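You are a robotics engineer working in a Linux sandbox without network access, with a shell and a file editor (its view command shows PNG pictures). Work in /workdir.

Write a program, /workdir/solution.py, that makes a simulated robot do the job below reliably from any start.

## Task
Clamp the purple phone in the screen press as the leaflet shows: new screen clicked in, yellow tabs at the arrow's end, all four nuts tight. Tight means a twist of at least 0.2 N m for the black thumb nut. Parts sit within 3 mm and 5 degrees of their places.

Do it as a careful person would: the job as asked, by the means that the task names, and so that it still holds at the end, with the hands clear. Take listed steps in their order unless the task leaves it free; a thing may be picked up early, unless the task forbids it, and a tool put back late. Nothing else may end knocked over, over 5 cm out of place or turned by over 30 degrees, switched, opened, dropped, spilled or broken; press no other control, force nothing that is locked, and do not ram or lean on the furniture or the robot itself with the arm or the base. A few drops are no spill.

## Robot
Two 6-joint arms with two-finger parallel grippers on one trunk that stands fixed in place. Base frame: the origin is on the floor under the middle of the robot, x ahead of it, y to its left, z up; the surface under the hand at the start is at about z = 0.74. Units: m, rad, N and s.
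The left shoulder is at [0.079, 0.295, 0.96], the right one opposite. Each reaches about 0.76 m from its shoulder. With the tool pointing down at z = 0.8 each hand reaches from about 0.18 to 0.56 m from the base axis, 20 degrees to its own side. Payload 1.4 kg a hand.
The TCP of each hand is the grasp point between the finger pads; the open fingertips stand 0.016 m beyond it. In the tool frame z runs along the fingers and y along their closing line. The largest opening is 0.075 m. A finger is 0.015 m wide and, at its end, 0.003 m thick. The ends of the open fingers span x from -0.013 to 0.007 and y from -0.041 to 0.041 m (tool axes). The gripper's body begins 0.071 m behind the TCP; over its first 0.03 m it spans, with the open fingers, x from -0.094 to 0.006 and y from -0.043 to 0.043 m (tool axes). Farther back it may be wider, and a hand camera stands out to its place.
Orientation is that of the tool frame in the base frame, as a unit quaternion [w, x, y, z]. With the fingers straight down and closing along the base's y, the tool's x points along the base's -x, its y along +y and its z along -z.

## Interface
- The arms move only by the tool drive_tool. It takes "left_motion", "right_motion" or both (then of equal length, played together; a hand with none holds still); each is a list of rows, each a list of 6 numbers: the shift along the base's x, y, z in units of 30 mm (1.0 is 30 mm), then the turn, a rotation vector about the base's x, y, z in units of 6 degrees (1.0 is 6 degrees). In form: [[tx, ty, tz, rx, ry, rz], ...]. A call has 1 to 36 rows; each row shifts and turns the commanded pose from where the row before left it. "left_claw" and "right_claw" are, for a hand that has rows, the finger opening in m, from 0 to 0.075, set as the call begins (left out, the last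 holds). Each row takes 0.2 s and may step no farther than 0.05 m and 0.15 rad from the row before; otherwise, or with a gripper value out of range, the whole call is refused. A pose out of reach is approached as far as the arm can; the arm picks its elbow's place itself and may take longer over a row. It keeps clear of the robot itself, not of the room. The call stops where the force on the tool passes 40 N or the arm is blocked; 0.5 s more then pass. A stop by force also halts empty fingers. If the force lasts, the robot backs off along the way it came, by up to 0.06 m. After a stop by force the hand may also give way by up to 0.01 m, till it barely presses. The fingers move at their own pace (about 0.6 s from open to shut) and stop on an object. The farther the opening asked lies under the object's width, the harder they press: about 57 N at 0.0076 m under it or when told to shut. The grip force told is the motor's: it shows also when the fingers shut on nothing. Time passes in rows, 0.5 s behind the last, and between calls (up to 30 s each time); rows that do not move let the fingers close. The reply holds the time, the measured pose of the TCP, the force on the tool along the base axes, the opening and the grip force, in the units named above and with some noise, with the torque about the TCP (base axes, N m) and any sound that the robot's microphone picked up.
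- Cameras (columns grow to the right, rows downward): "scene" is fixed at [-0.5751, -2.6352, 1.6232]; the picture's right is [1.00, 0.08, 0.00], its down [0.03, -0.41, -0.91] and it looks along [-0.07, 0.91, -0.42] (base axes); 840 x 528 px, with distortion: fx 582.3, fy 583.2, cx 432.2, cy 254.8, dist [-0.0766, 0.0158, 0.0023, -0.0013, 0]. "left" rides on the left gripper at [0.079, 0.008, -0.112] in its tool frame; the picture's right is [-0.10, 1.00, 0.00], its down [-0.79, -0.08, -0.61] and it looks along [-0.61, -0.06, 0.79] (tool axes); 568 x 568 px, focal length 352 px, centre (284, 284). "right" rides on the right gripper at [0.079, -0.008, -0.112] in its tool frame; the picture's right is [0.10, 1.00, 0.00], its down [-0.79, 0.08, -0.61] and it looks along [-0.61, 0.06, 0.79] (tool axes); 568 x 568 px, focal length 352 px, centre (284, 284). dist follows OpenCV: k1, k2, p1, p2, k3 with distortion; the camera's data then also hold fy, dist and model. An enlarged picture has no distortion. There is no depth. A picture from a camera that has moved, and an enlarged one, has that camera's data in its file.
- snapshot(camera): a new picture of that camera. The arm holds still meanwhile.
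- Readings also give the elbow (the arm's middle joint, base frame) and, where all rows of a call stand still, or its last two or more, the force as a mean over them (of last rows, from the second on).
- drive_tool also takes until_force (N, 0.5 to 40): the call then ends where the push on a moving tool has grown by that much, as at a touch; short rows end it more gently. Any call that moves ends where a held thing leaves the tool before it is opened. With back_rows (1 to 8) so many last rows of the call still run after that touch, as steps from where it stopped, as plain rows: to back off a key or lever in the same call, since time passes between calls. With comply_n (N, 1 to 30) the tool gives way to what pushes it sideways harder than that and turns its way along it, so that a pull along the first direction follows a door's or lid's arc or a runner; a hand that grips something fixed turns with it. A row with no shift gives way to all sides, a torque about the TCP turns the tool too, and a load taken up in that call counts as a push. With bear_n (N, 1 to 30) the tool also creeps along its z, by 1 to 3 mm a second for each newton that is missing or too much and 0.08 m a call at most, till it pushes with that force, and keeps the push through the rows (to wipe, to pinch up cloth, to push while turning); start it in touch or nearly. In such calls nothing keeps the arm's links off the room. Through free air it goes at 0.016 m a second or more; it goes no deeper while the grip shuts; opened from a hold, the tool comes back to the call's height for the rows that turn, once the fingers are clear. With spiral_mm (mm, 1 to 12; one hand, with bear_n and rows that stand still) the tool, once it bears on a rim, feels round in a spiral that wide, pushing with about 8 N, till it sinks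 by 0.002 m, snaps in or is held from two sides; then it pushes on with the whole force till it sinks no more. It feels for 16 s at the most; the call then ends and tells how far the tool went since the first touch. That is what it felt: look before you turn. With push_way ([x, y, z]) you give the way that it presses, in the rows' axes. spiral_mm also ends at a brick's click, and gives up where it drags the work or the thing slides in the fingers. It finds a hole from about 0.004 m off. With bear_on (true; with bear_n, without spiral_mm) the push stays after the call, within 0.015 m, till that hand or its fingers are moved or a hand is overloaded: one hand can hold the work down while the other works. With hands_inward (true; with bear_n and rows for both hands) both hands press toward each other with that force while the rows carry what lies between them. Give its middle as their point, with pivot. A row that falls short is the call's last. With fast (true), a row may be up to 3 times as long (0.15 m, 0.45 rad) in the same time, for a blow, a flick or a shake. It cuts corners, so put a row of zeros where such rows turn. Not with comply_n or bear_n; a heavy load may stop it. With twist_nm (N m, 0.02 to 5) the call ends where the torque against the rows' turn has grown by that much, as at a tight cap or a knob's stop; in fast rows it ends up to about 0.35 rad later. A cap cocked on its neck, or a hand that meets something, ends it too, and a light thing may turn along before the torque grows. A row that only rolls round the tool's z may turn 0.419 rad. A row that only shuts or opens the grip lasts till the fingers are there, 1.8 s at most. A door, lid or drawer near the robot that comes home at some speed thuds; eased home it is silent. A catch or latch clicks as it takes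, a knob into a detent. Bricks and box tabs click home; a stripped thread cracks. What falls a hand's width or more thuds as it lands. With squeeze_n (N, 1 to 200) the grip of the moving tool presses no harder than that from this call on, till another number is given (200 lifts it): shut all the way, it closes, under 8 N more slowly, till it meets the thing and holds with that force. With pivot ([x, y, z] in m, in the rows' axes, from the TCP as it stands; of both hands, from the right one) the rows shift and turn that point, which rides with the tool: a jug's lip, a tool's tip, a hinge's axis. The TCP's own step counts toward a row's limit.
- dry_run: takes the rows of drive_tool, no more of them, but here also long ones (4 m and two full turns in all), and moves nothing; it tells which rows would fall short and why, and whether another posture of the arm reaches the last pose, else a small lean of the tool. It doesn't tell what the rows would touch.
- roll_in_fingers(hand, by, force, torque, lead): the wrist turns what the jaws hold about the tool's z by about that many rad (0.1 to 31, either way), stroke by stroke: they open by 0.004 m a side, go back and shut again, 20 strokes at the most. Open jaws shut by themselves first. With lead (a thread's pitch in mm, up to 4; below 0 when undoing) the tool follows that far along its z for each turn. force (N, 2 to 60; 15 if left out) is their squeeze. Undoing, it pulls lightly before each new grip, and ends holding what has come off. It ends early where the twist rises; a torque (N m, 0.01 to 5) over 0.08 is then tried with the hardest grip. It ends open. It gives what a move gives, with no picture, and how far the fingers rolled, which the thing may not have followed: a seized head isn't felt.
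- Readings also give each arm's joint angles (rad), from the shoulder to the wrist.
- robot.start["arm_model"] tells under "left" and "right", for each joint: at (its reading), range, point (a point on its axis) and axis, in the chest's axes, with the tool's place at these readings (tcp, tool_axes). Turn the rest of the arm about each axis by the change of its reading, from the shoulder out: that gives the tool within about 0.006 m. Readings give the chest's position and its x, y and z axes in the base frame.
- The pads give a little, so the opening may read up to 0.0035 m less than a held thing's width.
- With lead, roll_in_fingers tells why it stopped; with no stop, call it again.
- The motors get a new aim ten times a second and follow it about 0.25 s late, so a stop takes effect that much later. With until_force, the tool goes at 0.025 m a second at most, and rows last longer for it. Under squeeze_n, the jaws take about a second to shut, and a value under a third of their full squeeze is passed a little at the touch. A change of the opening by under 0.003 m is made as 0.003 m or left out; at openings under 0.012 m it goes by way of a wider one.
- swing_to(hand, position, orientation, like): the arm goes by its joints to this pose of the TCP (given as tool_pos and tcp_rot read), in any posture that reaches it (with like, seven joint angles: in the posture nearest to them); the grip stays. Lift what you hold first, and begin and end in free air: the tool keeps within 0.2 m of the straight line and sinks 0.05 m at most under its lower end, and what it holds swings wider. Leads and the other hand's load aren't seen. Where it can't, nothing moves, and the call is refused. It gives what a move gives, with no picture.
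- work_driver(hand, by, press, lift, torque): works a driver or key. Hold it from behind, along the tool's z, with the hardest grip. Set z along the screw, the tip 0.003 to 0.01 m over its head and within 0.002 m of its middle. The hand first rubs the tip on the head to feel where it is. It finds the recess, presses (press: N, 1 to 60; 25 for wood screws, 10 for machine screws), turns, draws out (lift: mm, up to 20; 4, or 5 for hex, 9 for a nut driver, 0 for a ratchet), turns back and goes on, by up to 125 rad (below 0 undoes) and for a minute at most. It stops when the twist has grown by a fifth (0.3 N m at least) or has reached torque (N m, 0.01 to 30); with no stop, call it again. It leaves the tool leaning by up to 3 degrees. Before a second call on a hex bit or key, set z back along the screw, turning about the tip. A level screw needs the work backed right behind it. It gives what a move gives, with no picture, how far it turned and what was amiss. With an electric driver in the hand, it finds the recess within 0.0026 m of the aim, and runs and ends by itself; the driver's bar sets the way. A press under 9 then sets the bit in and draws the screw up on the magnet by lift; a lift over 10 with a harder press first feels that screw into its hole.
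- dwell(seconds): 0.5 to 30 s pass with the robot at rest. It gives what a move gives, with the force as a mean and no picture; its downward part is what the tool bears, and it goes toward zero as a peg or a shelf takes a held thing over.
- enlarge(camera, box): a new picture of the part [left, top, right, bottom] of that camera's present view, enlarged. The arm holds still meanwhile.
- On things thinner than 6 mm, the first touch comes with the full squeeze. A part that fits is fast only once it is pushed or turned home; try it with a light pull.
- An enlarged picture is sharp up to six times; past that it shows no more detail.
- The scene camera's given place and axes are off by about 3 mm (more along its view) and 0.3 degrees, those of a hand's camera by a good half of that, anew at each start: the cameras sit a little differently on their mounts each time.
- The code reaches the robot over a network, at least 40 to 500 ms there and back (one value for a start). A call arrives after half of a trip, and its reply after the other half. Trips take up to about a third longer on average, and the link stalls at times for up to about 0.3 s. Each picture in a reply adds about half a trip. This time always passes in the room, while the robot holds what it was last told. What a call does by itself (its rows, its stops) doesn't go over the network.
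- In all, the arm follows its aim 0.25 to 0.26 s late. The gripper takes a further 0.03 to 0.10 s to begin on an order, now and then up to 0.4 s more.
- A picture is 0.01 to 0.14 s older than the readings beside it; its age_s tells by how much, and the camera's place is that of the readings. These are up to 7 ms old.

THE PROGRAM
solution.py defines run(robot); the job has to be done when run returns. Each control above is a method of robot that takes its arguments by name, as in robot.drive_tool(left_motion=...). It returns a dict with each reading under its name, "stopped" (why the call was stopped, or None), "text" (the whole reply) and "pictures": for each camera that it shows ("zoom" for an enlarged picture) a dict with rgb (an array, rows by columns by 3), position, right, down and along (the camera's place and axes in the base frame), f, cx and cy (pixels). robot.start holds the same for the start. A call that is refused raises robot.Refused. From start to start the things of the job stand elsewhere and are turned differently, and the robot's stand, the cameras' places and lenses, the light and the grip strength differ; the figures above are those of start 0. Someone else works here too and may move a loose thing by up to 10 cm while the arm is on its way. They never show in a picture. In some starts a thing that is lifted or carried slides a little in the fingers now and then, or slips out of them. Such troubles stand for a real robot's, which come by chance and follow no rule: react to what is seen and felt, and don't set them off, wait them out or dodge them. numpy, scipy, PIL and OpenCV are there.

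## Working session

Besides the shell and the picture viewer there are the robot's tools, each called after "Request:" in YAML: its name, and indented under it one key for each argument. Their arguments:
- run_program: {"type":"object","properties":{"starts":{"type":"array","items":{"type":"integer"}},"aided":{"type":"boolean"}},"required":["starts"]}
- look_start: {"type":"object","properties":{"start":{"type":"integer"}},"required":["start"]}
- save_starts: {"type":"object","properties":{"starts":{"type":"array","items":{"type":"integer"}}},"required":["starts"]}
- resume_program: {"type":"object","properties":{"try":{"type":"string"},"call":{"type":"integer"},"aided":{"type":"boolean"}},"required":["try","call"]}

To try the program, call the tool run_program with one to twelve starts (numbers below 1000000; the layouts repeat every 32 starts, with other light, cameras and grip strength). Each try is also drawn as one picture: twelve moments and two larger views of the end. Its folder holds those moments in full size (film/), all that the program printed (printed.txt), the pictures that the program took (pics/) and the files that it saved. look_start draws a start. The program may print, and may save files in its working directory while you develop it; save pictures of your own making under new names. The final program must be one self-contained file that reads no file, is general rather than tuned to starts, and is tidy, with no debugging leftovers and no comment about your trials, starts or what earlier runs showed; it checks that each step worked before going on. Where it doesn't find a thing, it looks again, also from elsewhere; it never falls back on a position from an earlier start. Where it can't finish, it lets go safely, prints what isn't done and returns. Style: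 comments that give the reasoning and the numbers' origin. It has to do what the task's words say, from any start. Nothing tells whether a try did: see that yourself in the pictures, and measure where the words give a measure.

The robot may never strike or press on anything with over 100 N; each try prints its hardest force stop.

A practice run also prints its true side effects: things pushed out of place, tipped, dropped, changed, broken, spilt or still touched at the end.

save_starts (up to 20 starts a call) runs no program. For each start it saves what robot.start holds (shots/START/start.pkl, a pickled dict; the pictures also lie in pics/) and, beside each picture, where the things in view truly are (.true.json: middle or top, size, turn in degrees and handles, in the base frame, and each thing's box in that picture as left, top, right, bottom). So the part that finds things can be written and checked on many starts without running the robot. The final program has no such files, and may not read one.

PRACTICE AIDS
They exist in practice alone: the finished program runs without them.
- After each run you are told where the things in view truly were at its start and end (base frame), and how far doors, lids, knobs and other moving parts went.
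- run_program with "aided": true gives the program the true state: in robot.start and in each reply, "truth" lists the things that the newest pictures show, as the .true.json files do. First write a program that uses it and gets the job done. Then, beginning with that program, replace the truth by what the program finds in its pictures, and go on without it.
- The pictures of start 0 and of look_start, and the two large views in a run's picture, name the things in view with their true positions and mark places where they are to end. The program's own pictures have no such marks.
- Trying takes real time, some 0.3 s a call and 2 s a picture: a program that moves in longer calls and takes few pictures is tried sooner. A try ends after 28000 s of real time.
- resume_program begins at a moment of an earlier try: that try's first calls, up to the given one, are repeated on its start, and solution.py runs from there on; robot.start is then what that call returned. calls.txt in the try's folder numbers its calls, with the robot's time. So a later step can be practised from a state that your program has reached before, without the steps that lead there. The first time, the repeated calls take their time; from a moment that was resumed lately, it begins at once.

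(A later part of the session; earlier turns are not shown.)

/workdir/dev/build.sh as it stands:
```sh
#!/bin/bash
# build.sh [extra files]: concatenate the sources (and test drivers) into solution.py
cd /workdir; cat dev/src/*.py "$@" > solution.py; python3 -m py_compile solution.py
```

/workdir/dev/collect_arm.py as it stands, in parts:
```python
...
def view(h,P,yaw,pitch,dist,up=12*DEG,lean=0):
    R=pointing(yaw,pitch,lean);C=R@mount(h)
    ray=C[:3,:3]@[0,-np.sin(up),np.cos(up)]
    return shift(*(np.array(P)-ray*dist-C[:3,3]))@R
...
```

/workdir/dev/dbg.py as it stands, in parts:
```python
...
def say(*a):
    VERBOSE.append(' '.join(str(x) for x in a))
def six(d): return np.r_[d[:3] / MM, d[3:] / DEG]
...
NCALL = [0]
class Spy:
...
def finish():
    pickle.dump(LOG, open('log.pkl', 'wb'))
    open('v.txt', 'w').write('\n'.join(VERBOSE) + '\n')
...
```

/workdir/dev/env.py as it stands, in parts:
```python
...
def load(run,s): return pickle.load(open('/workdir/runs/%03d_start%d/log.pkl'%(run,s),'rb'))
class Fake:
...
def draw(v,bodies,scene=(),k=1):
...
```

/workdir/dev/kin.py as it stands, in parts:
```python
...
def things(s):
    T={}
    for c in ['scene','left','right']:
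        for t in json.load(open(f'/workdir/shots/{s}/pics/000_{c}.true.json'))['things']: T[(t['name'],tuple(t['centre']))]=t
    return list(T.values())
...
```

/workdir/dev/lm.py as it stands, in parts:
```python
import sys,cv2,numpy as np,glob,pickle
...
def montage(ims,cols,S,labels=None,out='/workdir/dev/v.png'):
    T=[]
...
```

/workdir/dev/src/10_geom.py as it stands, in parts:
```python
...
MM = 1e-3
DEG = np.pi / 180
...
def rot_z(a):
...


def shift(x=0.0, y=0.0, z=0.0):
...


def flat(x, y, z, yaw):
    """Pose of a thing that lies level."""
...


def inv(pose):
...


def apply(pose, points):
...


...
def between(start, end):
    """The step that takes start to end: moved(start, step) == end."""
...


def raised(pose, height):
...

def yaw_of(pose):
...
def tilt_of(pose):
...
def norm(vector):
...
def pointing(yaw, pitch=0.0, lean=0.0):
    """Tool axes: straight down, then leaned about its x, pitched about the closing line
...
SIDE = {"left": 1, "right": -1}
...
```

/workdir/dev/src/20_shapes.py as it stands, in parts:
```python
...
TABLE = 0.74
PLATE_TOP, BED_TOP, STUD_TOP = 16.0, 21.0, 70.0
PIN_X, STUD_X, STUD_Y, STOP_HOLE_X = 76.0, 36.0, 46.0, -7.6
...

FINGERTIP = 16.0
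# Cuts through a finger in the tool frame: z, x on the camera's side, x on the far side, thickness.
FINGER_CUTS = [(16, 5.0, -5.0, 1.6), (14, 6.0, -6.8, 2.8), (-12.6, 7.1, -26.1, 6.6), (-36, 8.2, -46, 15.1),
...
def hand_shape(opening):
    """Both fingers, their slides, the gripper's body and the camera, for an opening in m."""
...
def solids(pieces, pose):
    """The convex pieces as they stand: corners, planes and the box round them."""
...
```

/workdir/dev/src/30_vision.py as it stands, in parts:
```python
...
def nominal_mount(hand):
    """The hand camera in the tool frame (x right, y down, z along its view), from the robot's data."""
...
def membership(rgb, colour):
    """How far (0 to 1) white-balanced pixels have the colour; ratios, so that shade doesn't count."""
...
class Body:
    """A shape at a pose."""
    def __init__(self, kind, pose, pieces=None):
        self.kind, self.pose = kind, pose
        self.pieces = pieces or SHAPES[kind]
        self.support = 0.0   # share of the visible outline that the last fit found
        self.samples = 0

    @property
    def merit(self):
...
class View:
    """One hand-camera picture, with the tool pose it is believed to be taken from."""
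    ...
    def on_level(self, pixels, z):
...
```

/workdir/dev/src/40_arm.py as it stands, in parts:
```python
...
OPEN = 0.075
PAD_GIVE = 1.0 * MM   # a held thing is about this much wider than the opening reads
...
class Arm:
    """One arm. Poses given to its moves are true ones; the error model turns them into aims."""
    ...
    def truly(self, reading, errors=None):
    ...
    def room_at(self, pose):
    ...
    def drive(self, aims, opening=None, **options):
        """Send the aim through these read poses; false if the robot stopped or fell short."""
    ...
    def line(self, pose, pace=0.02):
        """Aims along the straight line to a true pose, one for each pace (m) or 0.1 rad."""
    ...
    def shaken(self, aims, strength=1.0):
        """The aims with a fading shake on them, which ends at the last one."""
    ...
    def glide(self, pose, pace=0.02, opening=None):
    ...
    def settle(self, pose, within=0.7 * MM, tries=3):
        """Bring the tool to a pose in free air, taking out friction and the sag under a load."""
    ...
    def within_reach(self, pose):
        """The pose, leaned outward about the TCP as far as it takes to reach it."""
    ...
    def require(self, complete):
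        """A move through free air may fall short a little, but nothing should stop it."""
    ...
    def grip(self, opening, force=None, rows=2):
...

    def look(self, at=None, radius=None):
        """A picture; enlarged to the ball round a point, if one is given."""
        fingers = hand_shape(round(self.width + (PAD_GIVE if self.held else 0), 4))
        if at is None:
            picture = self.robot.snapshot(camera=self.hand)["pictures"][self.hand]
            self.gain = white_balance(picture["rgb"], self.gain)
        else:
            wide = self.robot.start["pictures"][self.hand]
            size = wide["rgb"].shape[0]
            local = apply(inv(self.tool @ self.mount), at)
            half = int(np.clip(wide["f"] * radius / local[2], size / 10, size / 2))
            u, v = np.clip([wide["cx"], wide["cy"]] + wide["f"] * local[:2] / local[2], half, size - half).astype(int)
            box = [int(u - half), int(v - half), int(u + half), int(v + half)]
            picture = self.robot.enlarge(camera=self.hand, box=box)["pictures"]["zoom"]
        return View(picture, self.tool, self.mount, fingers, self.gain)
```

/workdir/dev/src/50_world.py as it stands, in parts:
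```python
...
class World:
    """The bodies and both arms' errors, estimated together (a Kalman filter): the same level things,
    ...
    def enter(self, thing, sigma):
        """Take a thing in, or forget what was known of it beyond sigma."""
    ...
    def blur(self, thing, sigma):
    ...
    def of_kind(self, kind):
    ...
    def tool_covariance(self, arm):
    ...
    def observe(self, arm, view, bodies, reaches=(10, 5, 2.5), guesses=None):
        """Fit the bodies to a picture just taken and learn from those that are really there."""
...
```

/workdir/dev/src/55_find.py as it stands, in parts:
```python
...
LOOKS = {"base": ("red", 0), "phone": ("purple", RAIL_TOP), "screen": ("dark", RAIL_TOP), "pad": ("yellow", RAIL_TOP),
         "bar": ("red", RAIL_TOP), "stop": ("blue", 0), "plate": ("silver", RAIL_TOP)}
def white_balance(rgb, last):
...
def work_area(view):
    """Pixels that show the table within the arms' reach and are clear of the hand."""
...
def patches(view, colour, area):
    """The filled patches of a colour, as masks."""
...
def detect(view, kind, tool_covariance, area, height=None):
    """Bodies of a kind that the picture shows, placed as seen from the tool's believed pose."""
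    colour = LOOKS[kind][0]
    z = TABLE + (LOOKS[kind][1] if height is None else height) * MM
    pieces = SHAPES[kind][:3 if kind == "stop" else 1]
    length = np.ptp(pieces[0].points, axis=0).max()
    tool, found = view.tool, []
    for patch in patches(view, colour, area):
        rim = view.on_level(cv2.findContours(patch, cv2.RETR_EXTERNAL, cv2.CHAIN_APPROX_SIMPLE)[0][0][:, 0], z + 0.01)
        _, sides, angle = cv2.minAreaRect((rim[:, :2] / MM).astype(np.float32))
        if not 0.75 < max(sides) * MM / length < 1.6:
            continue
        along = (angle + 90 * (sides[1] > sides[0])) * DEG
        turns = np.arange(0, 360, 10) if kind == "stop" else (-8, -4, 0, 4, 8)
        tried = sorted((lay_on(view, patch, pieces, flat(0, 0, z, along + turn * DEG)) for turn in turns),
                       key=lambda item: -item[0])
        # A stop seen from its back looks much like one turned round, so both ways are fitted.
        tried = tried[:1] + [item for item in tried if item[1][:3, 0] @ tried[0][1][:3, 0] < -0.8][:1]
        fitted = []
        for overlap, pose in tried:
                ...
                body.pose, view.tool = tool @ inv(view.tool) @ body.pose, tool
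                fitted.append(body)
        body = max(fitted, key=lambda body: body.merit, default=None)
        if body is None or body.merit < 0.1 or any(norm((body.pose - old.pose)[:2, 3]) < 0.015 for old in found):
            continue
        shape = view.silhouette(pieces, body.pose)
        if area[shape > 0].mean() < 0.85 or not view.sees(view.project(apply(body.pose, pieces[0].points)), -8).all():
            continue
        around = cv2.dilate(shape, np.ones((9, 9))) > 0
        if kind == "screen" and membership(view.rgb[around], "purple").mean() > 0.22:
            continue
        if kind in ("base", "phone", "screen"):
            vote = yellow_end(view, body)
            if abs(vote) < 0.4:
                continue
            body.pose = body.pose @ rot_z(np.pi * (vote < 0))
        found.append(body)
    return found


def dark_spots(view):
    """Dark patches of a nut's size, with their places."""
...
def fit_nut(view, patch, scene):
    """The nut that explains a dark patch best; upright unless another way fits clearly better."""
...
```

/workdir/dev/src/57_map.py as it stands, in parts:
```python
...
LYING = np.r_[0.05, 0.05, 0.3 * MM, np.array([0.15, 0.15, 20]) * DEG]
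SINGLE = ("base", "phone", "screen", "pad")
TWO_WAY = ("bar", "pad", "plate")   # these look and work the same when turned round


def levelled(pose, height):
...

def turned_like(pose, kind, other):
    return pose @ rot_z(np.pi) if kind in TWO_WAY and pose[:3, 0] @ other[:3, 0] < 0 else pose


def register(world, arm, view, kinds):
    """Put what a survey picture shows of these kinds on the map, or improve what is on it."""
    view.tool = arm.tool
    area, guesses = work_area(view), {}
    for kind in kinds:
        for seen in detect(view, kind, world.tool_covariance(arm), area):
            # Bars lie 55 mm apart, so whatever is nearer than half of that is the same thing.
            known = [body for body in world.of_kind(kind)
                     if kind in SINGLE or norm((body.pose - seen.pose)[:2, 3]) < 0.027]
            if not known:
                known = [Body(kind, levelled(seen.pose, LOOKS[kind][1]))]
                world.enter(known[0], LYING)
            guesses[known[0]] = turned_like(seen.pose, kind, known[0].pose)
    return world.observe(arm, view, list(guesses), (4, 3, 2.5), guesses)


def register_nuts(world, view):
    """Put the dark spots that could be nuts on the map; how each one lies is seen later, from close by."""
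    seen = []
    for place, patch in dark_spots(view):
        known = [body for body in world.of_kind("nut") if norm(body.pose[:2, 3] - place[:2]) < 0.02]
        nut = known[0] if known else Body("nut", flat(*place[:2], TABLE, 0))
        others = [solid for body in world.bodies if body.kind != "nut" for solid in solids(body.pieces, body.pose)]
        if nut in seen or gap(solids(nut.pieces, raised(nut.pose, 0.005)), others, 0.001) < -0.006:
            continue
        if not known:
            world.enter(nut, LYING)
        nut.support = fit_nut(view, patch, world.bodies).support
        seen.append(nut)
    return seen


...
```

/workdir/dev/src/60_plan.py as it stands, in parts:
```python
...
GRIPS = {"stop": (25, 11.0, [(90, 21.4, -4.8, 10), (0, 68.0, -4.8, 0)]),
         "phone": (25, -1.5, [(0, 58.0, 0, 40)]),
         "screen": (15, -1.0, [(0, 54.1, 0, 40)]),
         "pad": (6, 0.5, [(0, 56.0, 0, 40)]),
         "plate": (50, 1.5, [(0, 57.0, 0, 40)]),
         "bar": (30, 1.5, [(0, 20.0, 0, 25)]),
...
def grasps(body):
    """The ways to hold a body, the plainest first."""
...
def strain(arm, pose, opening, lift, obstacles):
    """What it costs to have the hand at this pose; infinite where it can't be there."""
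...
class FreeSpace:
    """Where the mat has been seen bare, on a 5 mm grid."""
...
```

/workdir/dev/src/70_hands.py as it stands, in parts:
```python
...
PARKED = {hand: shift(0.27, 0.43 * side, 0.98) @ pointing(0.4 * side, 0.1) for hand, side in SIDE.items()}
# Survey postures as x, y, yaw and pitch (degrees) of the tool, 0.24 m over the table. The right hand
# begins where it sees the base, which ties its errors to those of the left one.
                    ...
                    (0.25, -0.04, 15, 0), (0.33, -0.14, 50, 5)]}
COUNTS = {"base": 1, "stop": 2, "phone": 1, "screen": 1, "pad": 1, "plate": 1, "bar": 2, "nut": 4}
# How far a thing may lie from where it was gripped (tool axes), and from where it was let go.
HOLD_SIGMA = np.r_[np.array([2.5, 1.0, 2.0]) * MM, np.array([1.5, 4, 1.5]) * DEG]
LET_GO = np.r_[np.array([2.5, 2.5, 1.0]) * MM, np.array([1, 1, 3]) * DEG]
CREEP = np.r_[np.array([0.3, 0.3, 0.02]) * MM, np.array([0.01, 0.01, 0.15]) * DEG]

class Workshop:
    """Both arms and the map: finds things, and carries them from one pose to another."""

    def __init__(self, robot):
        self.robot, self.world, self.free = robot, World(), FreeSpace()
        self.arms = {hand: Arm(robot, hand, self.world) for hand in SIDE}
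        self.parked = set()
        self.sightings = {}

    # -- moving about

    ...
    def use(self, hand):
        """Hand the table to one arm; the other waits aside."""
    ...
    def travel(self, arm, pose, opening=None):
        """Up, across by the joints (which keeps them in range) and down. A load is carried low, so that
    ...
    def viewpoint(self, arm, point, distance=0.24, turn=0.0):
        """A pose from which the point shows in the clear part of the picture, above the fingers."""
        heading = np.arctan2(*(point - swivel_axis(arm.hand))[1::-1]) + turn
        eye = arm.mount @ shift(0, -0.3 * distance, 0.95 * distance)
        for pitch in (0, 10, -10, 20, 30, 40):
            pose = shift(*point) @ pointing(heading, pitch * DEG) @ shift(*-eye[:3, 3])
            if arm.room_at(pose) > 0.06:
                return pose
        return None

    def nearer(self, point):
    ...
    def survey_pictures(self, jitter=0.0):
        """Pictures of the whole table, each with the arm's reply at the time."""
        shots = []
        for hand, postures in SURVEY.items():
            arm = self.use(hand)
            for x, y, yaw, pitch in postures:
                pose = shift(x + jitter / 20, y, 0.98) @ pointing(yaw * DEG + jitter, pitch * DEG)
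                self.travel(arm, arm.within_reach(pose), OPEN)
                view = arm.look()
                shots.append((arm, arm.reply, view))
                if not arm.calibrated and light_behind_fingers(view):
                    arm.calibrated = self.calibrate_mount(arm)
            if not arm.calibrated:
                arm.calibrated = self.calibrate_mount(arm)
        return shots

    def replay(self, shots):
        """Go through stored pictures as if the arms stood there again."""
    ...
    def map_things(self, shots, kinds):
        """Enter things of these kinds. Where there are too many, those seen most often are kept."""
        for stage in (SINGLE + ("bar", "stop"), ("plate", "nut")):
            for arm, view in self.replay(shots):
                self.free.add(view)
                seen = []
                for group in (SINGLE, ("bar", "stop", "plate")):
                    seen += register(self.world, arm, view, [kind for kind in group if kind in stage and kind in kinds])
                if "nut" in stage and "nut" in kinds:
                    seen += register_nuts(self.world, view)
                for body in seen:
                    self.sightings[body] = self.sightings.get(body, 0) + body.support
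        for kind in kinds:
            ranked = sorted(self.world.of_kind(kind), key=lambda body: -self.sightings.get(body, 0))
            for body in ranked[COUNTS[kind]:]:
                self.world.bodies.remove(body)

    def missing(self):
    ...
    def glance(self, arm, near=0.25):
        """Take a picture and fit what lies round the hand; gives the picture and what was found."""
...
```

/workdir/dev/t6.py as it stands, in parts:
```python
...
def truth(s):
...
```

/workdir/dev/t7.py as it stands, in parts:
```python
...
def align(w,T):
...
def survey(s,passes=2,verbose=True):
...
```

Request:
run_program:
  starts: [8,29]

```text
start 8: the program ran to its end; ended at 49 s after 36 calls; force stops 0; side effects: none; picture: runs/014_start8/film.png
truly, at the start (base frame, m): screen press base middle [0.412, 0.246, 0.775], turned -167.0 degrees; purple phone middle [0.316, 0.505, 0.756], turned -84.0 degrees; yellow cushion pad middle [0.495, 0.524, 0.756], turned -84.0 degrees; pressure plate middle [0.509, 0.008, 0.757], turned -89.0 degrees; blue end stop middle [0.243, 0.321, 0.753], turned 92.0 degrees; red clamp bar middle [0.434, 0.007, 0.757], turned -89.0 degrees; blue end stop middle [0.242, 0.184, 0.753], turned -114.0 degrees; red clamp bar middle [0.379, 0.006, 0.757], turned -89.0 degrees; new black screen middle [0.406, 0.515, 0.753], turned -84.0 degrees; black thumb nut middle [0.232, 0.115, 0.748], turned 180.0 degrees; black thumb nut middle [0.267, 0.075, 0.753], turned 99.0 degrees; black thumb nut middle [0.365, -0.154, 0.748], turned 11.0 degrees; screw stand middle [0.488, -0.49, 0.746], turned -90.0 degrees; knurled thumb screw middle [0.408, -0.635, 0.783], turned -90.0 degrees; clamp rest middle [0.419, 0.006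, 0.746], turned -89.0 degrees; phone rest middle [0.406, 0.515, 0.746], turned -84.0 degrees
truly, at the end (base frame, m): screen press base middle [0.412, 0.246, 0.775], turned -167.0 degrees; purple phone middle [0.316, 0.505, 0.756], turned -84.0 degrees; yellow cushion pad middle [0.495, 0.524, 0.756], turned -84.0 degrees; pressure plate middle [0.509, 0.008, 0.757], turned -89.0 degrees; blue end stop middle [0.243, 0.321, 0.753], turned 92.0 degrees; red clamp bar middle [0.434, 0.007, 0.757], turned -89.0 degrees; blue end stop middle [0.242, 0.184, 0.753], turned -114.0 degrees; red clamp bar middle [0.379, 0.006, 0.757], turned -89.0 degrees; new black screen middle [0.406, 0.515, 0.753], turned -84.0 degrees; black thumb nut middle [0.232, 0.115, 0.748], turned 180.0 degrees; black thumb nut middle [0.267, 0.075, 0.753], turned 99.0 degrees; black thumb nut middle [0.252, -0.069, 0.748], turned -135.0 degrees; black thumb nut middle [0.365, -0.154, 0.748], turned 11.0 degrees; phone rest middle [0.406, 0.515, 0.746], turned -84.0 degrees; clamp rest middle [0.419, 0.006, 0.746], turned -89.0 degrees; screw stand middle [0.488, -0.49, 0.746], turned -90.0 degrees
cpu 17.403153098 t 49.1 []

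start 29: the program ran to its end; ended at 54 s after 36 calls; force stops 0; side effects: none; picture: runs/014_start29/film.png
truly, at the start (base frame, m): screen press base middle [0.563, 0.185, 0.775], turned -3.0 degrees; purple phone middle [0.46, 0.544, 0.756], turned -97.0 degrees; yellow cushion pad middle [0.639, 0.523, 0.756], turned -97.0 degrees; pressure plate middle [0.661, -0.025, 0.757], turned -94.0 degrees; blue end stop middle [0.46, 0.316, 0.753], turned -11.0 degrees; red clamp bar middle [0.587, -0.02, 0.757], turned -94.0 degrees; blue end stop middle [0.4, 0.218, 0.753], turned -5.0 degrees; red clamp bar middle [0.532, -0.016, 0.757], turned -94.0 degrees; new black screen middle [0.55, 0.534, 0.753], turned -97.0 degrees; black thumb nut middle [0.549, 0.078, 0.753], turned 15.0 degrees; black thumb nut middle [0.462, 0.055, 0.753], turned -104.0 degrees; black thumb nut middle [0.384, -0.023, 0.748], turned 157.0 degrees; black thumb nut middle [0.46, -0.183, 0.748], turned -175.0 degrees; clamp rest middle [0.572, -0.019, 0.746], turned -94.0 degrees; phone rest middle [0.55, 0.534, 0.746], turned -97.0 degrees
truly, at the end (base frame, m): screen press base middle [0.563, 0.185, 0.775], turned -3.0 degrees; yellow cushion pad middle [0.639, 0.523, 0.756], turned -97.0 degrees; pressure plate middle [0.661, -0.025, 0.757], turned -94.0 degrees; blue end stop middle [0.46, 0.316, 0.753], turned -11.0 degrees; red clamp bar middle [0.587, -0.02, 0.757], turned -94.0 degrees; blue end stop middle [0.4, 0.218, 0.753], turned -5.0 degrees; red clamp bar middle [0.532, -0.016, 0.757], turned -94.0 degrees; new black screen middle [0.55, 0.534, 0.753], turned -97.0 degrees; black thumb nut middle [0.549, 0.078, 0.753], turned 15.0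 degrees; black thumb nut middle [0.462, 0.055, 0.753], turned -104.0 degrees; black thumb nut middle [0.384, -0.023, 0.748], turned 157.0 degrees; black thumb nut middle [0.46, -0.183, 0.748], turned -175.0 degrees; clamp rest middle [0.572, -0.019, 0.746], turned -94.0 degrees; phone rest middle [0.55, 0.534, 0.746], turned -97.0 degrees
cpu 19.284655239000003 t 53.3 ['pad']
```

```bash
cd /workdir/dev; cat > show.py <<'EOF'
# show.py run start cols size ids...   (id 'a-b' range; prefix c: crop centre)
from env import *
import os
def getview(e):
    rgb=cv2.imdecode(e['png'],1)
    return View(dict(rgb=rgb,f=e['f'],cx=e['c'][0],cy=e['c'][1]),e['tool'].copy(),e['mount'],hand_shape(round(e['width']+(0.001 if e['held'] is not None else 0),4)),e['gain'])
def getbodies(e): return [Body(k,p.copy()) for k,p in e['bodies']]
if __name__=='__main__':
    L=load(int(sys.argv[1]),int(sys.argv[2]));ids=[]
    for a in sys.argv[5:]:
        if '-' in a[1:]: x,y=a.split('-');ids+=range(int(x),int(y)+1)
        else: ids.append(int(a))
    ims=[]
    for i in ids:
        v=getview(L[i]);B=[] if os.environ.get('RAW') else getbodies(L[i]);im=draw(v,B,k=1)
        if os.environ.get('CROP'): x0,y0,x1,y1=map(int,os.environ['CROP'].split(','));im=draw(v,B,k=2)[2*y0:2*y1,2*x0:2*x1]
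        ims.append(im)
    montage(ims,int(sys.argv[3]),int(sys.argv[4]),[f"{i} {L[i]['tag'][:22]}" for i in ids])
EOF
python3 -c "
from t6 import *
for s in (8,29):
    for k,p,n in pickle.load(open(f'../runs/014_start{s}/map.pkl','rb')): print(k,p[:2,3]*1000//1,round(yaw_of(p)/DEG),round(n,1),end='; ')
    print()
"; cat ../runs/014_start29/v.txt | grep -v pic; python3 show.py 14 29 4 400 0-7
```

```text
phone [316. 503.] -85 1.8; Traceback (most recent call last):
  File "<string>", line 4, in <module>
    for k,p,n in pickle.load(open(f'../runs/014_start{s}/map.pkl','rb')): print(k,p[:2,3]*1000//1,round(yaw_of(p)/DEG),round(n,1),end='; ')
                                                                                                                       ~~~~~^^^^^
TypeError: type NoneType doesn't define __round__ method
```

View /workdir/dev/v.png

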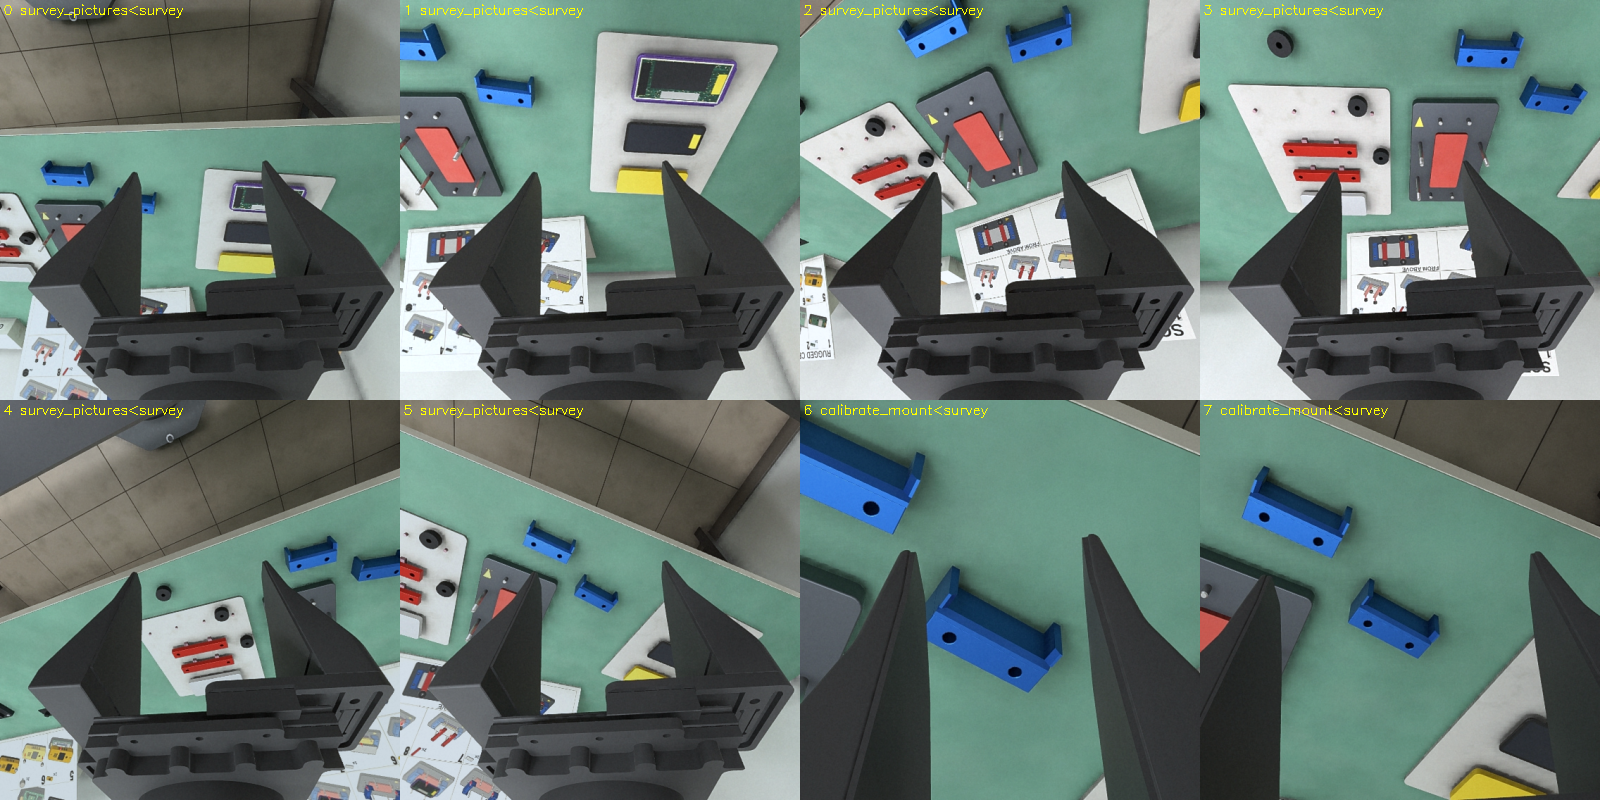

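```bash
cd /workdir/dev; cat > t10.py <<'EOF'
from t7 import *
from show import getview,getbodies
def offline(run,s):
    L=load(run,s);w=Workshop(Fake(s));shots=[]
    for e in L:
        if e['tag'].startswith('survey_pictures<survey'): shots.append((w.arms[e['hand']],e['reply'],getview(e)))
        if e['tag'].startswith('survey_pictures<survey') or e['tag'].startswith('calib'): w.arms[e['hand']].mount=e['mount']
    w.survey_pictures=lambda:shots
    return w,shots
if __name__=='__main__':
  _obs=World.observe
  def obs(self,arm,view,bodies,*a,**k):
    t=arm.tool;r=_obs(self,arm,view,bodies,*a,**k)
    if bodies: print(arm.hand,(between(t,arm.tool)*[1e3,1e3,1e3,57,57,57]).round(1),' '.join(f'{b.kind}:{b.support:.2f}'+('' if b in r else '!') for b in bodies))
    return r
  World.observe=obs
  for s in map(int,sys.argv[2:]):
    w,shots=offline(int(sys.argv[1]),s);w.survey();an,E,off=align(w.world,truth(s))
    print(s,f'{an/DEG:.1f}',off.round(),' '.join(f'{b.kind}:{norm(e):.1f}' for b,e in zip(w.world.bodies,E)),w.missing())
    for a in w.arms.values(): print(a.errors[:9]/DEG,between(nominal_mount(a.hand),a.mount)[:3]/MM)
EOF
python3 t10.py 14 8
```

```text
left [-8.6 -1.   3.5  0.2  2.1 -0.1] phone:0.98 screen:0.03!
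left [ 6.4 -1.2  2.6 -0.4 -2.4  0.6] pad:1.00
left [ 4.9 -2.7 -3.4 -0.2 -1.1  0.3] base:0.81
left [-1.8 -0.7  0.  -0.   0.2  1.3] phone:0.78 screen:0.00!
left [-9.6 -2.1  2.8 -0.2  2.4 -0.1] phone:0.98 screen:0.00!
left [-0.6 -1.5  0.9 -0.4  0.   0. ] stop:0.89
left [ 3.5 -1.7  2.5 -0.5 -1.5  0.4] pad:1.00
left [-0.3 -0.4  0.3 -0.1  0.   0.3] bar:0.75
left [ 7.2 -4.  -1.4 -0.5 -0.7 -1.6] bar:0.81 bar:0.74
left [ 0.6 -0.5 -0.4 -0.1 -0.5  0.5] base:0.79
left [-0.1  1.1  0.9 -0.2 -0.  -0.5] bar:0.67 bar:0.64 stop:0.81
left [-0.  -0.1 -0.1 -0.   0.1  0. ] phone:0.84
left [ 0.6 -1.  -0.1  0.1 -0.2  0. ] stop:0.92
right [-2.  -9.   0.7 -1.6  1.1 -0.9] bar:0.97 bar:0.96
right [ 2.8 -0.4  1.9  0.5 -0.2  0.5] bar:0.88
right [ 2.   0.   2.1  0.2 -0.4 -0.2] bar:0.65 bar:0.67
right [ 0.1 -1.  -0.7 -0.2  0.  -0.1] bar:0.71 stop:0.95
right [-0.7 -1.1 -0.6 -0.1  0.1 -0. ] bar:0.96 bar:0.94 stop:0.98
left [-0.3  0.1 -0.8  0.1  0.2  0. ] plate:0.83
left [ 0.1 -0.5 -0.8  0.   0.1 -0.1] plate:0.71
left [ 0.4  0.4  0.4 -0.  -0.1  0.1] plate:0.91
right [-0.9  1.4 -0.9  0.1  0.1  0.2] plate:0.68
right [-1.1  0.6 -0.8 -0.   0.2 -0. ] plate:0.91
right [ 0.2  0.6 -0.1  0.   0.1  0.1] plate:1.00
8 0.9 [-15.   5.] phone:12.6 screen:75.6 stop:14.0 pad:16.1 bar:20.3 bar:20.3 base:17.0 stop:17.6 plate:19.0 nut:123.8 nut:17.9 nut:17.1 nut:13.9 []
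[ 0.25 -0.49  0.14 -0.29  0.05  1.51 -0.05  0.02  0.01] [0. 0. 0.]
[-0.69 -0.19 -0.83  1.89 -0.39 -0.06  0.07 -0.    0.02] [-1.74  1.49  1.46]
```

```bash
cd /workdir/dev; python3 - <<'EOF'
from t10 import *
w,shots=offline(14,8);ims=[]
for arm,v in w.replay(shots[:8]):
    area=work_area(v);B=[]
    for k in SINGLE: B+=detect(v,k,w.world.tool_covariance(arm),area)
    print([(b.kind,round(b.support,2)) for b in B]);ims.append(draw(v,B))
montage(ims,4,440)
EOF
```

```text
[('phone', 0.9), ('screen', 0.74)]
[('pad', 1.0)]
[]
[]
[('base', 0.78)]
[('phone', 0.77), ('screen', 0.76)]
[]
[]
```

View /workdir/dev/v.png

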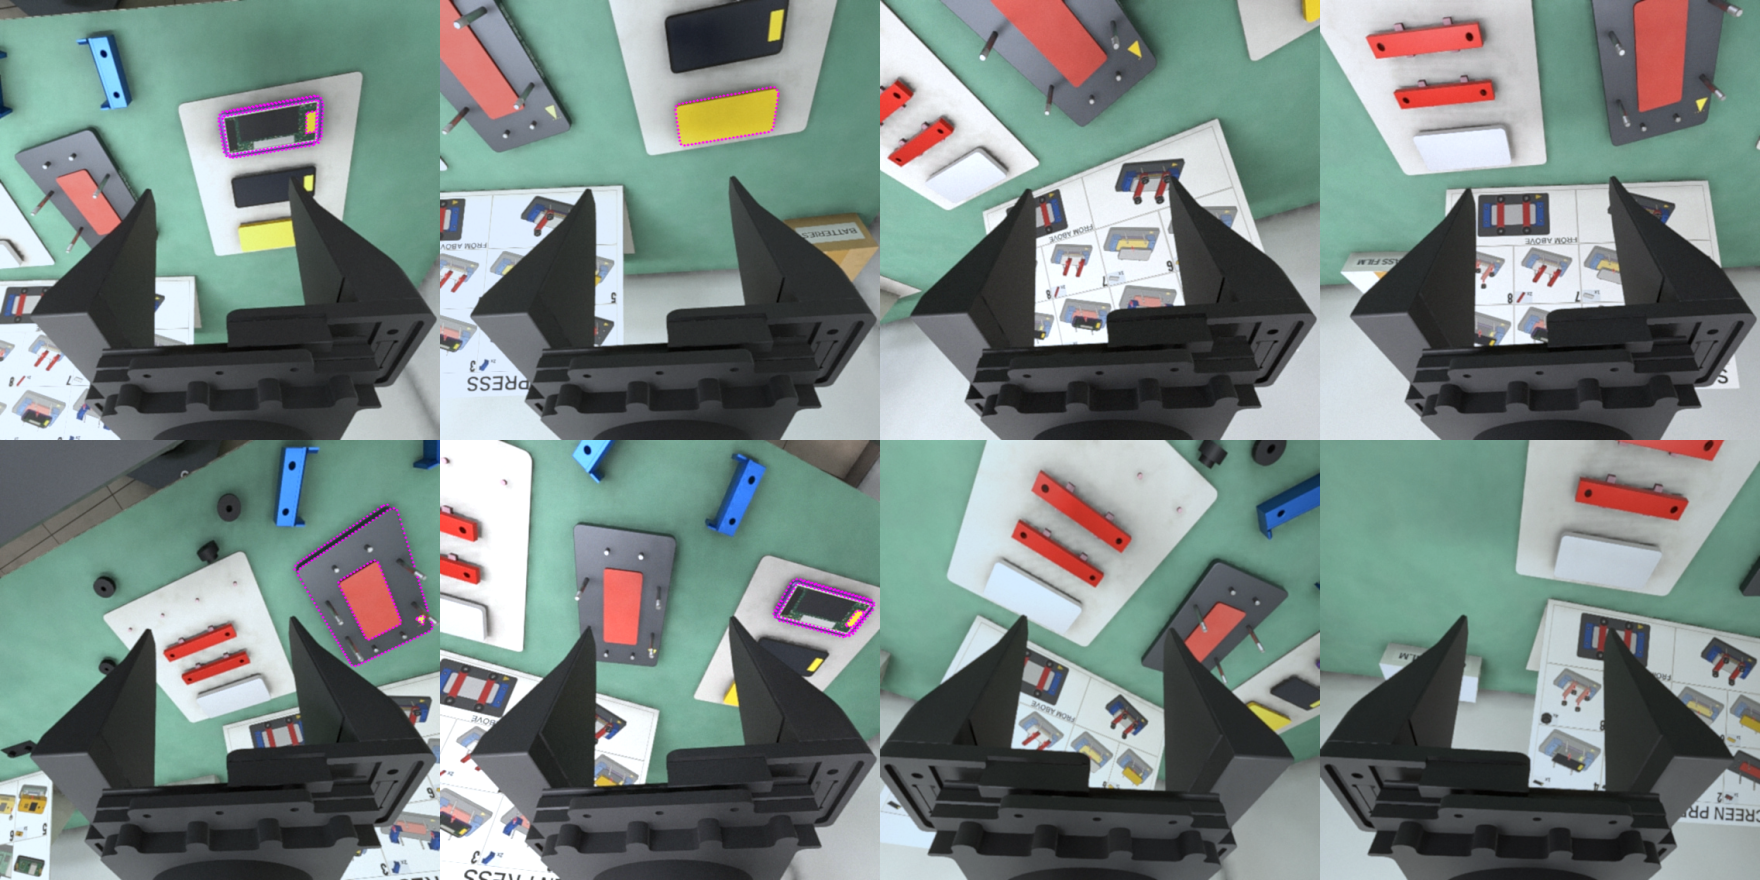

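```bash
cd /workdir/dev; python3 - <<'EOF'
p='src/55_find.py';s=open(p).read()
s=s.replace('''        around = cv2.dilate(shape, np.ones((9, 9))) > 0
        if kind == "screen" and membership(view.rgb[around], "purple").mean() > 0.22:
            continue
''','')
s=s.replace('''    tool, found = view.tool, []
    for patch in patches(view, colour, area):''','''    tool, found = view.tool, []
    if kind in ("screen", "plate"):
        # The open phone is dark inside and has a pale frame.
        for patch in patches(view, "purple", area):
            area = area & (patch == 0) if patch.sum() > 1500 else area
    for patch in patches(view, colour, area):''')
s=s.replace('''            if abs(vote) < 0.4:
                continue
            body.pose''','''            body.ends_known = abs(vote) > 0.4
            body.pose''')
open(p,'w').write(s)
p='src/30_vision.py';s=open(p).read()
s=s.replace("        self.samples = 0\n","        self.samples = 0\n        self.ends_known = kind not in TWO_WAY\n")
open(p,'w').write(s)
p='src/20_shapes.py';s=open(p).read()
s=s.replace("\nFINGERTIP = 16.0","TWO_WAY = (\"bar\", \"pad\", \"plate\")   # these look and work the same when turned round\n\nFINGERTIP = 16.0")
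open(p,'w').write(s)
p='src/57_map.py';s=open(p).read()
i=s.index("TWO_WAY =");j=s.index("\n",i);s=s[:i]+'''# Sightings nearer than this (m) are of the same thing; the bars lie only 55 mm apart.
SAME = {"bar": 0.027, "stop": 0.04}'''+s[j:]
s=s.replace('''def turned_like(pose, kind, other):
    return pose @ rot_z(np.pi) if kind in TWO_WAY and pose[:3, 0] @ other[:3, 0] < 0 else pose
''','''def turned_like(seen, pose):
    """Where a picture doesn't tell the two ends apart, they are taken to lie as in pose."""
    return seen.pose @ rot_z(np.pi * (not seen.ends_known and seen.pose[:3, 0] @ pose[:3, 0] < 0))
''')
i=s.index("            # Bars lie 55");j=s.index("\n\ndef register_nuts")
s=s[:i]+'''            known = [body for body in world.of_kind(kind) if norm((body.pose - seen.pose)[:2, 3]) < SAME.get(kind, 0.06)
                     and turned_like(seen, body.pose)[:3, 0] @ body.pose[:3, 0] > 0.9]
            if not known and (seen.ends_known or kind in TWO_WAY):
                known = [Body(kind, levelled(seen.pose, LOOKS[kind][1]))]
                world.enter(known[0], LYING)
            if known:
                guesses[known[0]] = turned_like(seen, known[0].pose)
    return world.observe(arm, view, list(guesses), (4, 3, 2.5), guesses)
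'''+s[j:]
open(p,'w').write(s)
p='src/70_hands.py';s=open(p).read()
i=s.index("# Survey postures");j=s.index("COUNTS =")
s=s[:i]+'''# Points that the survey looks at: depth behind the table's near edge, y, and a turn of the hand in degrees.
# The right hand begins where it sees the base, which ties its errors to those of the left one.
SURVEY = {"left": [(0.15, 0.47, -10), (0.27, 0.44, 0), (0.24, 0.26, 0), (0.22, 0.10, 15), (0.11, 0.15, 0), (0.13, 0.32, 30)],
          "right": [(0.22, 0.10, -10), (0.28, -0.05, -15), (0.26, -0.21, 0), (0.12, -0.24, 0), (0.11, -0.02, -20),
                    (0.19, -0.10, 25)]}
'''+s[j:]
s=s.replace('''            for x, y, yaw, pitch in postures:
                pose = shift(x + jitter / 20, y, 0.98) @ pointing(yaw * DEG + jitter, pitch * DEG)
                self.travel(arm, arm.within_reach(pose), OPEN)
''','''            for depth, y, turn in postures:
                point = np.array([self.edge + depth + jitter / 20, y, TABLE])
                self.travel(arm, self.viewpoint(arm, point, 0.35, turn * DEG + jitter), OPEN)
''')
s=s.replace('''        for pitch in (0, 10, -10, 20, 30, 40):
            pose = shift(*point) @ pointing(heading, pitch * DEG) @ shift(*-eye[:3, 3])
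            if arm.room_at(pose) > 0.06:
                return pose
        return None
''','''        tried = [shift(*point) @ pointing(heading, pitch * DEG) @ shift(*-eye[:3, 3])
                 for pitch in (0, 5, -5, 10, -10, 15, 20, 25, 30)]
        return next((pose for pose in tried if arm.room_at(pose) > 0.06), max(tried, key=arm.room_at))
''')
s=s.replace('''        self.sightings = {}
''','''        self.sightings = {}
        self.edge = np.mean([near_edge(arm.view_of(robot.start["pictures"][hand])) for hand, arm in self.arms.items()])
''')
s=s.replace('''            for body in ranked[COUNTS[kind]:]:
                self.world.bodies.remove(body)''','''            for rank, body in enumerate(ranked):
                if rank >= COUNTS[kind] or body not in self.sightings:
                    self.world.bodies.remove(body)''')
open(p,'w').write(s)
p='src/40_arm.py';s=open(p).read()
i=s.index("    def look(self")
s=s[:i]+'''    def view_of(self, picture, wide=True):
        if wide:
            self.gain = white_balance(picture["rgb"], self.gain)
        fingers = hand_shape(round(self.width + (PAD_GIVE if self.held else 0), 4))
        return View(picture, self.tool, self.mount, fingers, self.gain)

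    def look(self, at=None, radius=None):
        """A picture; enlarged to the ball round a point, if one is given."""
        if at is None:
            return self.view_of(self.robot.snapshot(camera=self.hand)["pictures"][self.hand])
        wide = self.robot.start["pictures"][self.hand]
        size = wide["rgb"].shape[0]
        local = apply(inv(self.tool @ self.mount), at)
        half = int(np.clip(wide["f"] * radius / local[2], size / 10, size / 2))
        u, v = np.clip([wide["cx"], wide["cy"]] + wide["f"] * local[:2] / local[2], half, size - half).astype(int)
        box = [int(u - half), int(v - half), int(u + half), int(v + half)]
        return self.view_of(self.robot.enlarge(camera=self.hand, box=box)["pictures"]["zoom"], wide=False)
'''
open(p,'w').write(s)
EOF
cat >> src/57_map.py <<'EOF'


def near_edge(view):
    """x of the table's near edge; where the mat fills the picture to its top, it is a little nearer still."""
    rows, columns = np.nonzero((membership(view.rgb, "green") > 0.8) & (view.rgb[..., 1] > 110))
    x = np.percentile(view.on_level(np.c_[columns, rows], TABLE)[:, 0], 1)
    return x - (0.035 if np.mean(rows < 5) > 0.005 else 0.005)
EOF
python3 -c "
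from t6 import *
o=[]
for s in range(32):
    w=Workshop(Fake(s));p=[t for t in things(s) if t['name']=='new black screen'][0]
    o.append((round(float(w.edge),3),round(float(p['centre'][0]-w.edge),3)))
print(o)"
```

```text
[(0.221, 0.197), (0.288, 0.203), (0.214, 0.262), (0.224, 0.232), (0.24, 0.176), (0.23, 0.225), (0.22, 0.219), (0.291, 0.198), (0.169, 0.237), (0.16, 0.23), (0.164, 0.223), (0.244, 0.186), (0.217, 0.214), (0.286, 0.189), (0.223, 0.199), (0.199, 0.199), (0.234, 0.228), (0.221, 0.211), (0.24, 0.2), (0.289, 0.203), (0.177, 0.204), (0.326, 0.22), (0.224, 0.238), (0.279, 0.217), (0.21, 0.202), (0.282, 0.217), (0.327, 0.214), (0.234, 0.223), (0.281, 0.2), (0.318, 0.232), (0.33, 0.225), (0.219, 0.238)]
```

```bash
cd /workdir/dev; cat >> src/70_hands.py <<'EOF'

    def sight_nut(self, arm, nut):
        """See in an enlarged picture how a nut lies."""
        centre = apply(nut.pose, [0, 0, 0.01])
        view = arm.look(centre, 0.04)
        spots = [(norm((place - centre)[:2]), patch) for place, patch in dark_spots(view)]
        fitted = [fit_nut(view, patch, [body for body in self.world.bodies if body is not nut])
                  for distance, patch in spots if distance < 0.025]
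        best = max(fitted, key=lambda body: body.merit, default=None)
        if best is None or best.merit < 0:
            return False
        # The nut is round, so its frame is kept turned as it was.
        change = between(best.pose, nut.pose)[3:] @ best.pose[:3, 2]
        nut.pose, nut.support = best.pose @ rot_z(change), best.support
        return True

    def sight(self, arm, body, doubt):
        """Find a body where the map has it, give or take doubt (m)."""
        self.world.blur(body, np.r_[doubt, doubt, 0, 0, 0, doubt * 15])
        view, found = self.glance(arm)
        return self.sight_nut(arm, body) if body.kind == "nut" else body in found

    # -- planning a carry

    def plan(self, body, start, targets, lift, hands=SIDE, limit=np.inf):
        """The cheapest (cost, arm, grasp, index of the target) that serves at the start and at a target."""
        obstacles, best, known = self.obstacles(body), (limit, None, None, None), {}

        def cost(arm, pose, opening, height):
            key = (arm.hand, opening, np.rint(pose * 2e3).astype(int).tobytes())
            if key not in known:
                known[key] = strain(arm, pose, opening, height, obstacles)
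            return known[key]

        for grasp in grasps(Body(body.kind, start)):
            for arm in (self.arms[hand] for hand in hands):
                if grasp.cost >= best[0]:
                    return best
                taking = grasp.cost + cost(arm, start @ grasp.pose, grasp.opening(TAKE_SPARE), 0.02)
                for index, target in enumerate(targets if taking < best[0] else []):
                    total = taking + cost(arm, target @ grasp.pose, grasp.opening(PUT_SPARE), lift)
                    if total < best[0]:
                        best = (total, arm, grasp, index)
        return best

    # -- taking and putting down

    def take(self, arm, body, grasp):
        """Pick a body up. False, with nothing touched, if it doesn't lie as the plan had it."""
        planned, opening = body.pose, grasp.opening(TAKE_SPARE)
        top = max(solid[3][2] for solid in solids(body.pieces, body.pose))
        above = top + 0.006 - apply(planned @ grasp.pose, [0, 0, FINGERTIP * MM])[2]
        self.travel(arm, arm.within_reach(raised(planned @ grasp.pose, above + 0.035)), opening)
        for doubt, height in ((0.004, above), (0.001, 0.0)):
            if not self.sight(arm, body, doubt):
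                raise Lost(body)
            change = between(planned, body.pose)
            if norm(change[:3]) > 0.012 or norm(change[3:]) > 12 * DEG:
                return False
            arm.settle(raised(body.pose @ grasp.pose, height))
        arm.grip(0.0, GRIPS[body.kind][0], rows=1)
        if abs(arm.width - grasp.width + 0.0015) > 0.004:
            self.let_go(arm, opening)
            raise Lost(body)
        # The jaws have centred the thing and turned it square to themselves.
        lying = inv(arm.tool) @ body.pose
        arm.held, arm.in_hand = body, shift(*(lying - inv(grasp.pose))[:3, 3] * [1, 0, 1]) @ inv(grasp.pose)
        arm.require(arm.glide(raised(arm.truly(arm.aim), 0.02), 0.005))
        return True

    def let_go(self, arm, opening, lift=0.03):
        body, arm.held = arm.held, None
        arm.grip(opening, rows=3)
        arm.aim = arm.reading
        arm.glide(arm.within_reach(raised(arm.tool, lift)), 0.006)
        if body:
            self.world.enter(body, LET_GO)

    def align(self, arm, goal, within):
        """Bring the held thing to goal(), going by pictures of it and of what lies under it."""
        for _ in range(4):
            arm.settle(goal() @ inv(arm.in_hand))
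            self.glance(arm)
            if misfit(arm.held, goal())[0] < within:
                break

    def put(self, arm, target, entries, within):
        """Lower the held thing to target(), lining it up at each of these heights over it."""
        body = arm.held
        self.travel(arm, arm.within_reach(raised(target() @ inv(arm.in_hand), entries[0] + 0.015)))
        self.glance(arm)
        for _ in range(3):
            for entry in entries:
                self.align(arm, lambda: raised(target(), entry), within)
            arm.drive(arm.shaken(arm.line(raised(target(), -0.001) @ inv(arm.in_hand), 0.003)))
            self.glance(arm)
            if misfit(body, target())[1] < 0.0025:
                return True
            arm.glide(raised(arm.tool, entries[0]), 0.005)
        return False
EOF
python3 - <<'EOF'
p='src/70_hands.py';s=open(p).read()
s=s.replace('''LET_GO = np.r_[np.array([2.5, 2.5, 1.0]) * MM, np.array([1, 1, 3]) * DEG]''','''LET_GO = np.r_[np.array([2.5, 2.5, 2.0]) * MM, np.array([2, 2, 3]) * DEG]''')
s=s.replace('''

class Workshop:''','''TAKE_SPARE, PUT_SPARE = 0.014, 0.007   # how much wider than a thing the jaws stand


class Lost(Trouble):
    """A thing is not where the map has it."""

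    def __init__(self, body):
        super().__init__(f"lost sight of the {body.kind}")
        self.body = body


def misfit(body, pose):
    """How far the body's corners are, at most, beside and above their places at this pose."""
    if body.kind == "nut":
        points = np.array([[0, 0, 0], [0, 0, 0.006]])
    else:
        points = np.vstack([piece.points for piece in body.pieces])
    error = apply(body.pose, points) - apply(pose, points)
    return np.hypot(error[:, 0], error[:, 1]).max(), error[:, 2].max()


class Workshop:''')
open(p,'w').write(s)
EOF
cat >> dbg.py <<'EOF'
def trace(cls, name, after=None):
    orig = getattr(cls, name)
    def f(self, *a, **k):
        r = orig(self, *a, **k)
        if after: after(self, r, *a, **k)
        return r
    setattr(cls, name, f)
def force(a): return np.array(a.reply[a.hand + '_force'])
trace(Arm, 'settle', lambda s, r, pose, *a, **k: say('  settle', s.hand, six(between(pose, s.tool)), 'F', force(s)))
trace(Arm, 'grip', lambda s, r, o, *a, **k: say('  grip', s.hand, o, '->', s.width, s.reply[s.hand + '_finger_force'], 'F', force(s)))
trace(Workshop, 'sight_nut', lambda s, r, arm, n: say('  nut', r, n.pose[:3, 3] / MM, round(tilt_of(n.pose) / DEG), round(n.support, 2)))
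_misfit = misfit
def misfit(body, pose):
    r = _misfit(body, pose); say('   misfit', body.kind, np.array(r) / MM, six(between(pose, body.pose))); return r
def describe(g):
    R = g.pose[:3, :3]
    return f'yaw {np.arctan2(-R[0,1],R[1,1])/DEG:.0f} pitch {np.arctan2(-R[2,0],-R[2,2])/DEG:.0f} lean {np.arcsin(R[2,1])/DEG:.0f} tip {apply(g.pose,[0,0,.016])/MM}'
def save(w, name):
    rb = w.robot; w.robot = None
    for a in w.arms.values(): a.robot = None; a.reply = {k: v for k, v in a.reply.items() if k != 'pictures'}
    st = dict(arms={h: {k: v for k, v in a.__dict__.items() if k not in ('world', 'held')} for h, a in w.arms.items()},
              held={h: a.held and w.world.bodies.index(a.held) for h, a in w.arms.items()},
              bodies=[(b.kind, b.pose, w.world.slots[b]) for b in w.world.bodies], slots={h: w.world.slots[a] for h, a in w.arms.items()},
              cov=w.world.covariance, bare=w.free.bare, parked=w.parked, edge=w.edge, call=NCALL[0],
              seats={w.world.bodies.index(b): p for b, p in getattr(w, 'seats', {}).items()},
              pics={h: {k: (np.zeros((568, 1, 1), np.uint8) if k == 'rgb' else v) for k, v in p.items()} for h, p in rb.start['pictures'].items() if h in SIDE})
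    pickle.dump(st, open(name + '.state', 'wb')); w.robot = rb
    for a in w.arms.values(): a.robot = rb
    say('== saved', name, 'at call', NCALL[0])
def restore(cls, robot, blob):
    import base64, zlib
    st = pickle.loads(zlib.decompress(base64.b64decode(blob)))
    w = cls.__new__(cls); w.robot = robot; w.world = World(); w.free = FreeSpace(); w.free.bare = st['bare']
    w.parked = st['parked']; w.edge = st['edge']; w.sightings = {}; w.arms = {}; w.world.covariance = st['cov']; NCALL[0] = st['call']
    robot.start = dict(robot.start); robot.start['pictures'] = st['pics']
    for k, p, s in st['bodies']:
        b = Body(k, p); w.world.bodies.append(b); w.world.slots[b] = s; w.sightings[b] = 1
    w.seats = {w.world.bodies[i]: p for i, p in st['seats'].items()}
    for h, d in st['arms'].items():
        a = Arm.__new__(Arm); a.__dict__.update(d); a.robot = robot; a.world = w.world; w.world.slots[a] = st['slots'][h]
        a.held = None if st['held'][h] is None else w.world.bodies[st['held'][h]]; w.arms[h] = a
    return w
EOF
cat > d2.py <<'EOF'
def run(robot):
    w=Workshop(Spy(robot))
    try:
        w.survey();say(w.missing());save(w,'survey')
        base=w.world.of_kind('base')[0]
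        def do(body,seats,entries,within):
            c,arm,g,i=w.plan(body,body.pose,[base.pose@s for s in seats],entries[0])
            say('plan',body.kind,c,arm.hand,describe(g),i)
            w.use(arm.hand)
            say('take',w.take(arm,body,g))
            say('put',w.put(arm,lambda:base.pose@seats[i],entries,within))
            w.let_go(arm,g.opening(PUT_SPARE),0.04)
            w.glance(arm);misfit(body,base.pose@seats[i])
            return i
        seats=[flat(-s*(PIN_X+STOP_HOLE_X)*MM,0,PLATE_TOP*MM,(s<0)*np.pi) for s in (1,-1)]
        for b in w.world.of_kind('stop'): seats.pop(do(b,seats,[0.015],0.0007))
        save(w,'stops')
        do(w.world.of_kind('phone')[0],[shift(z=BED_TOP*MM)],[0.025],0.001)
        save(w,'phone')
    except Exception: traceback.print_exc()
    finish()
EOF
./build.sh dev/dbg.py dev/d2.py
```

```text
(no output)
```

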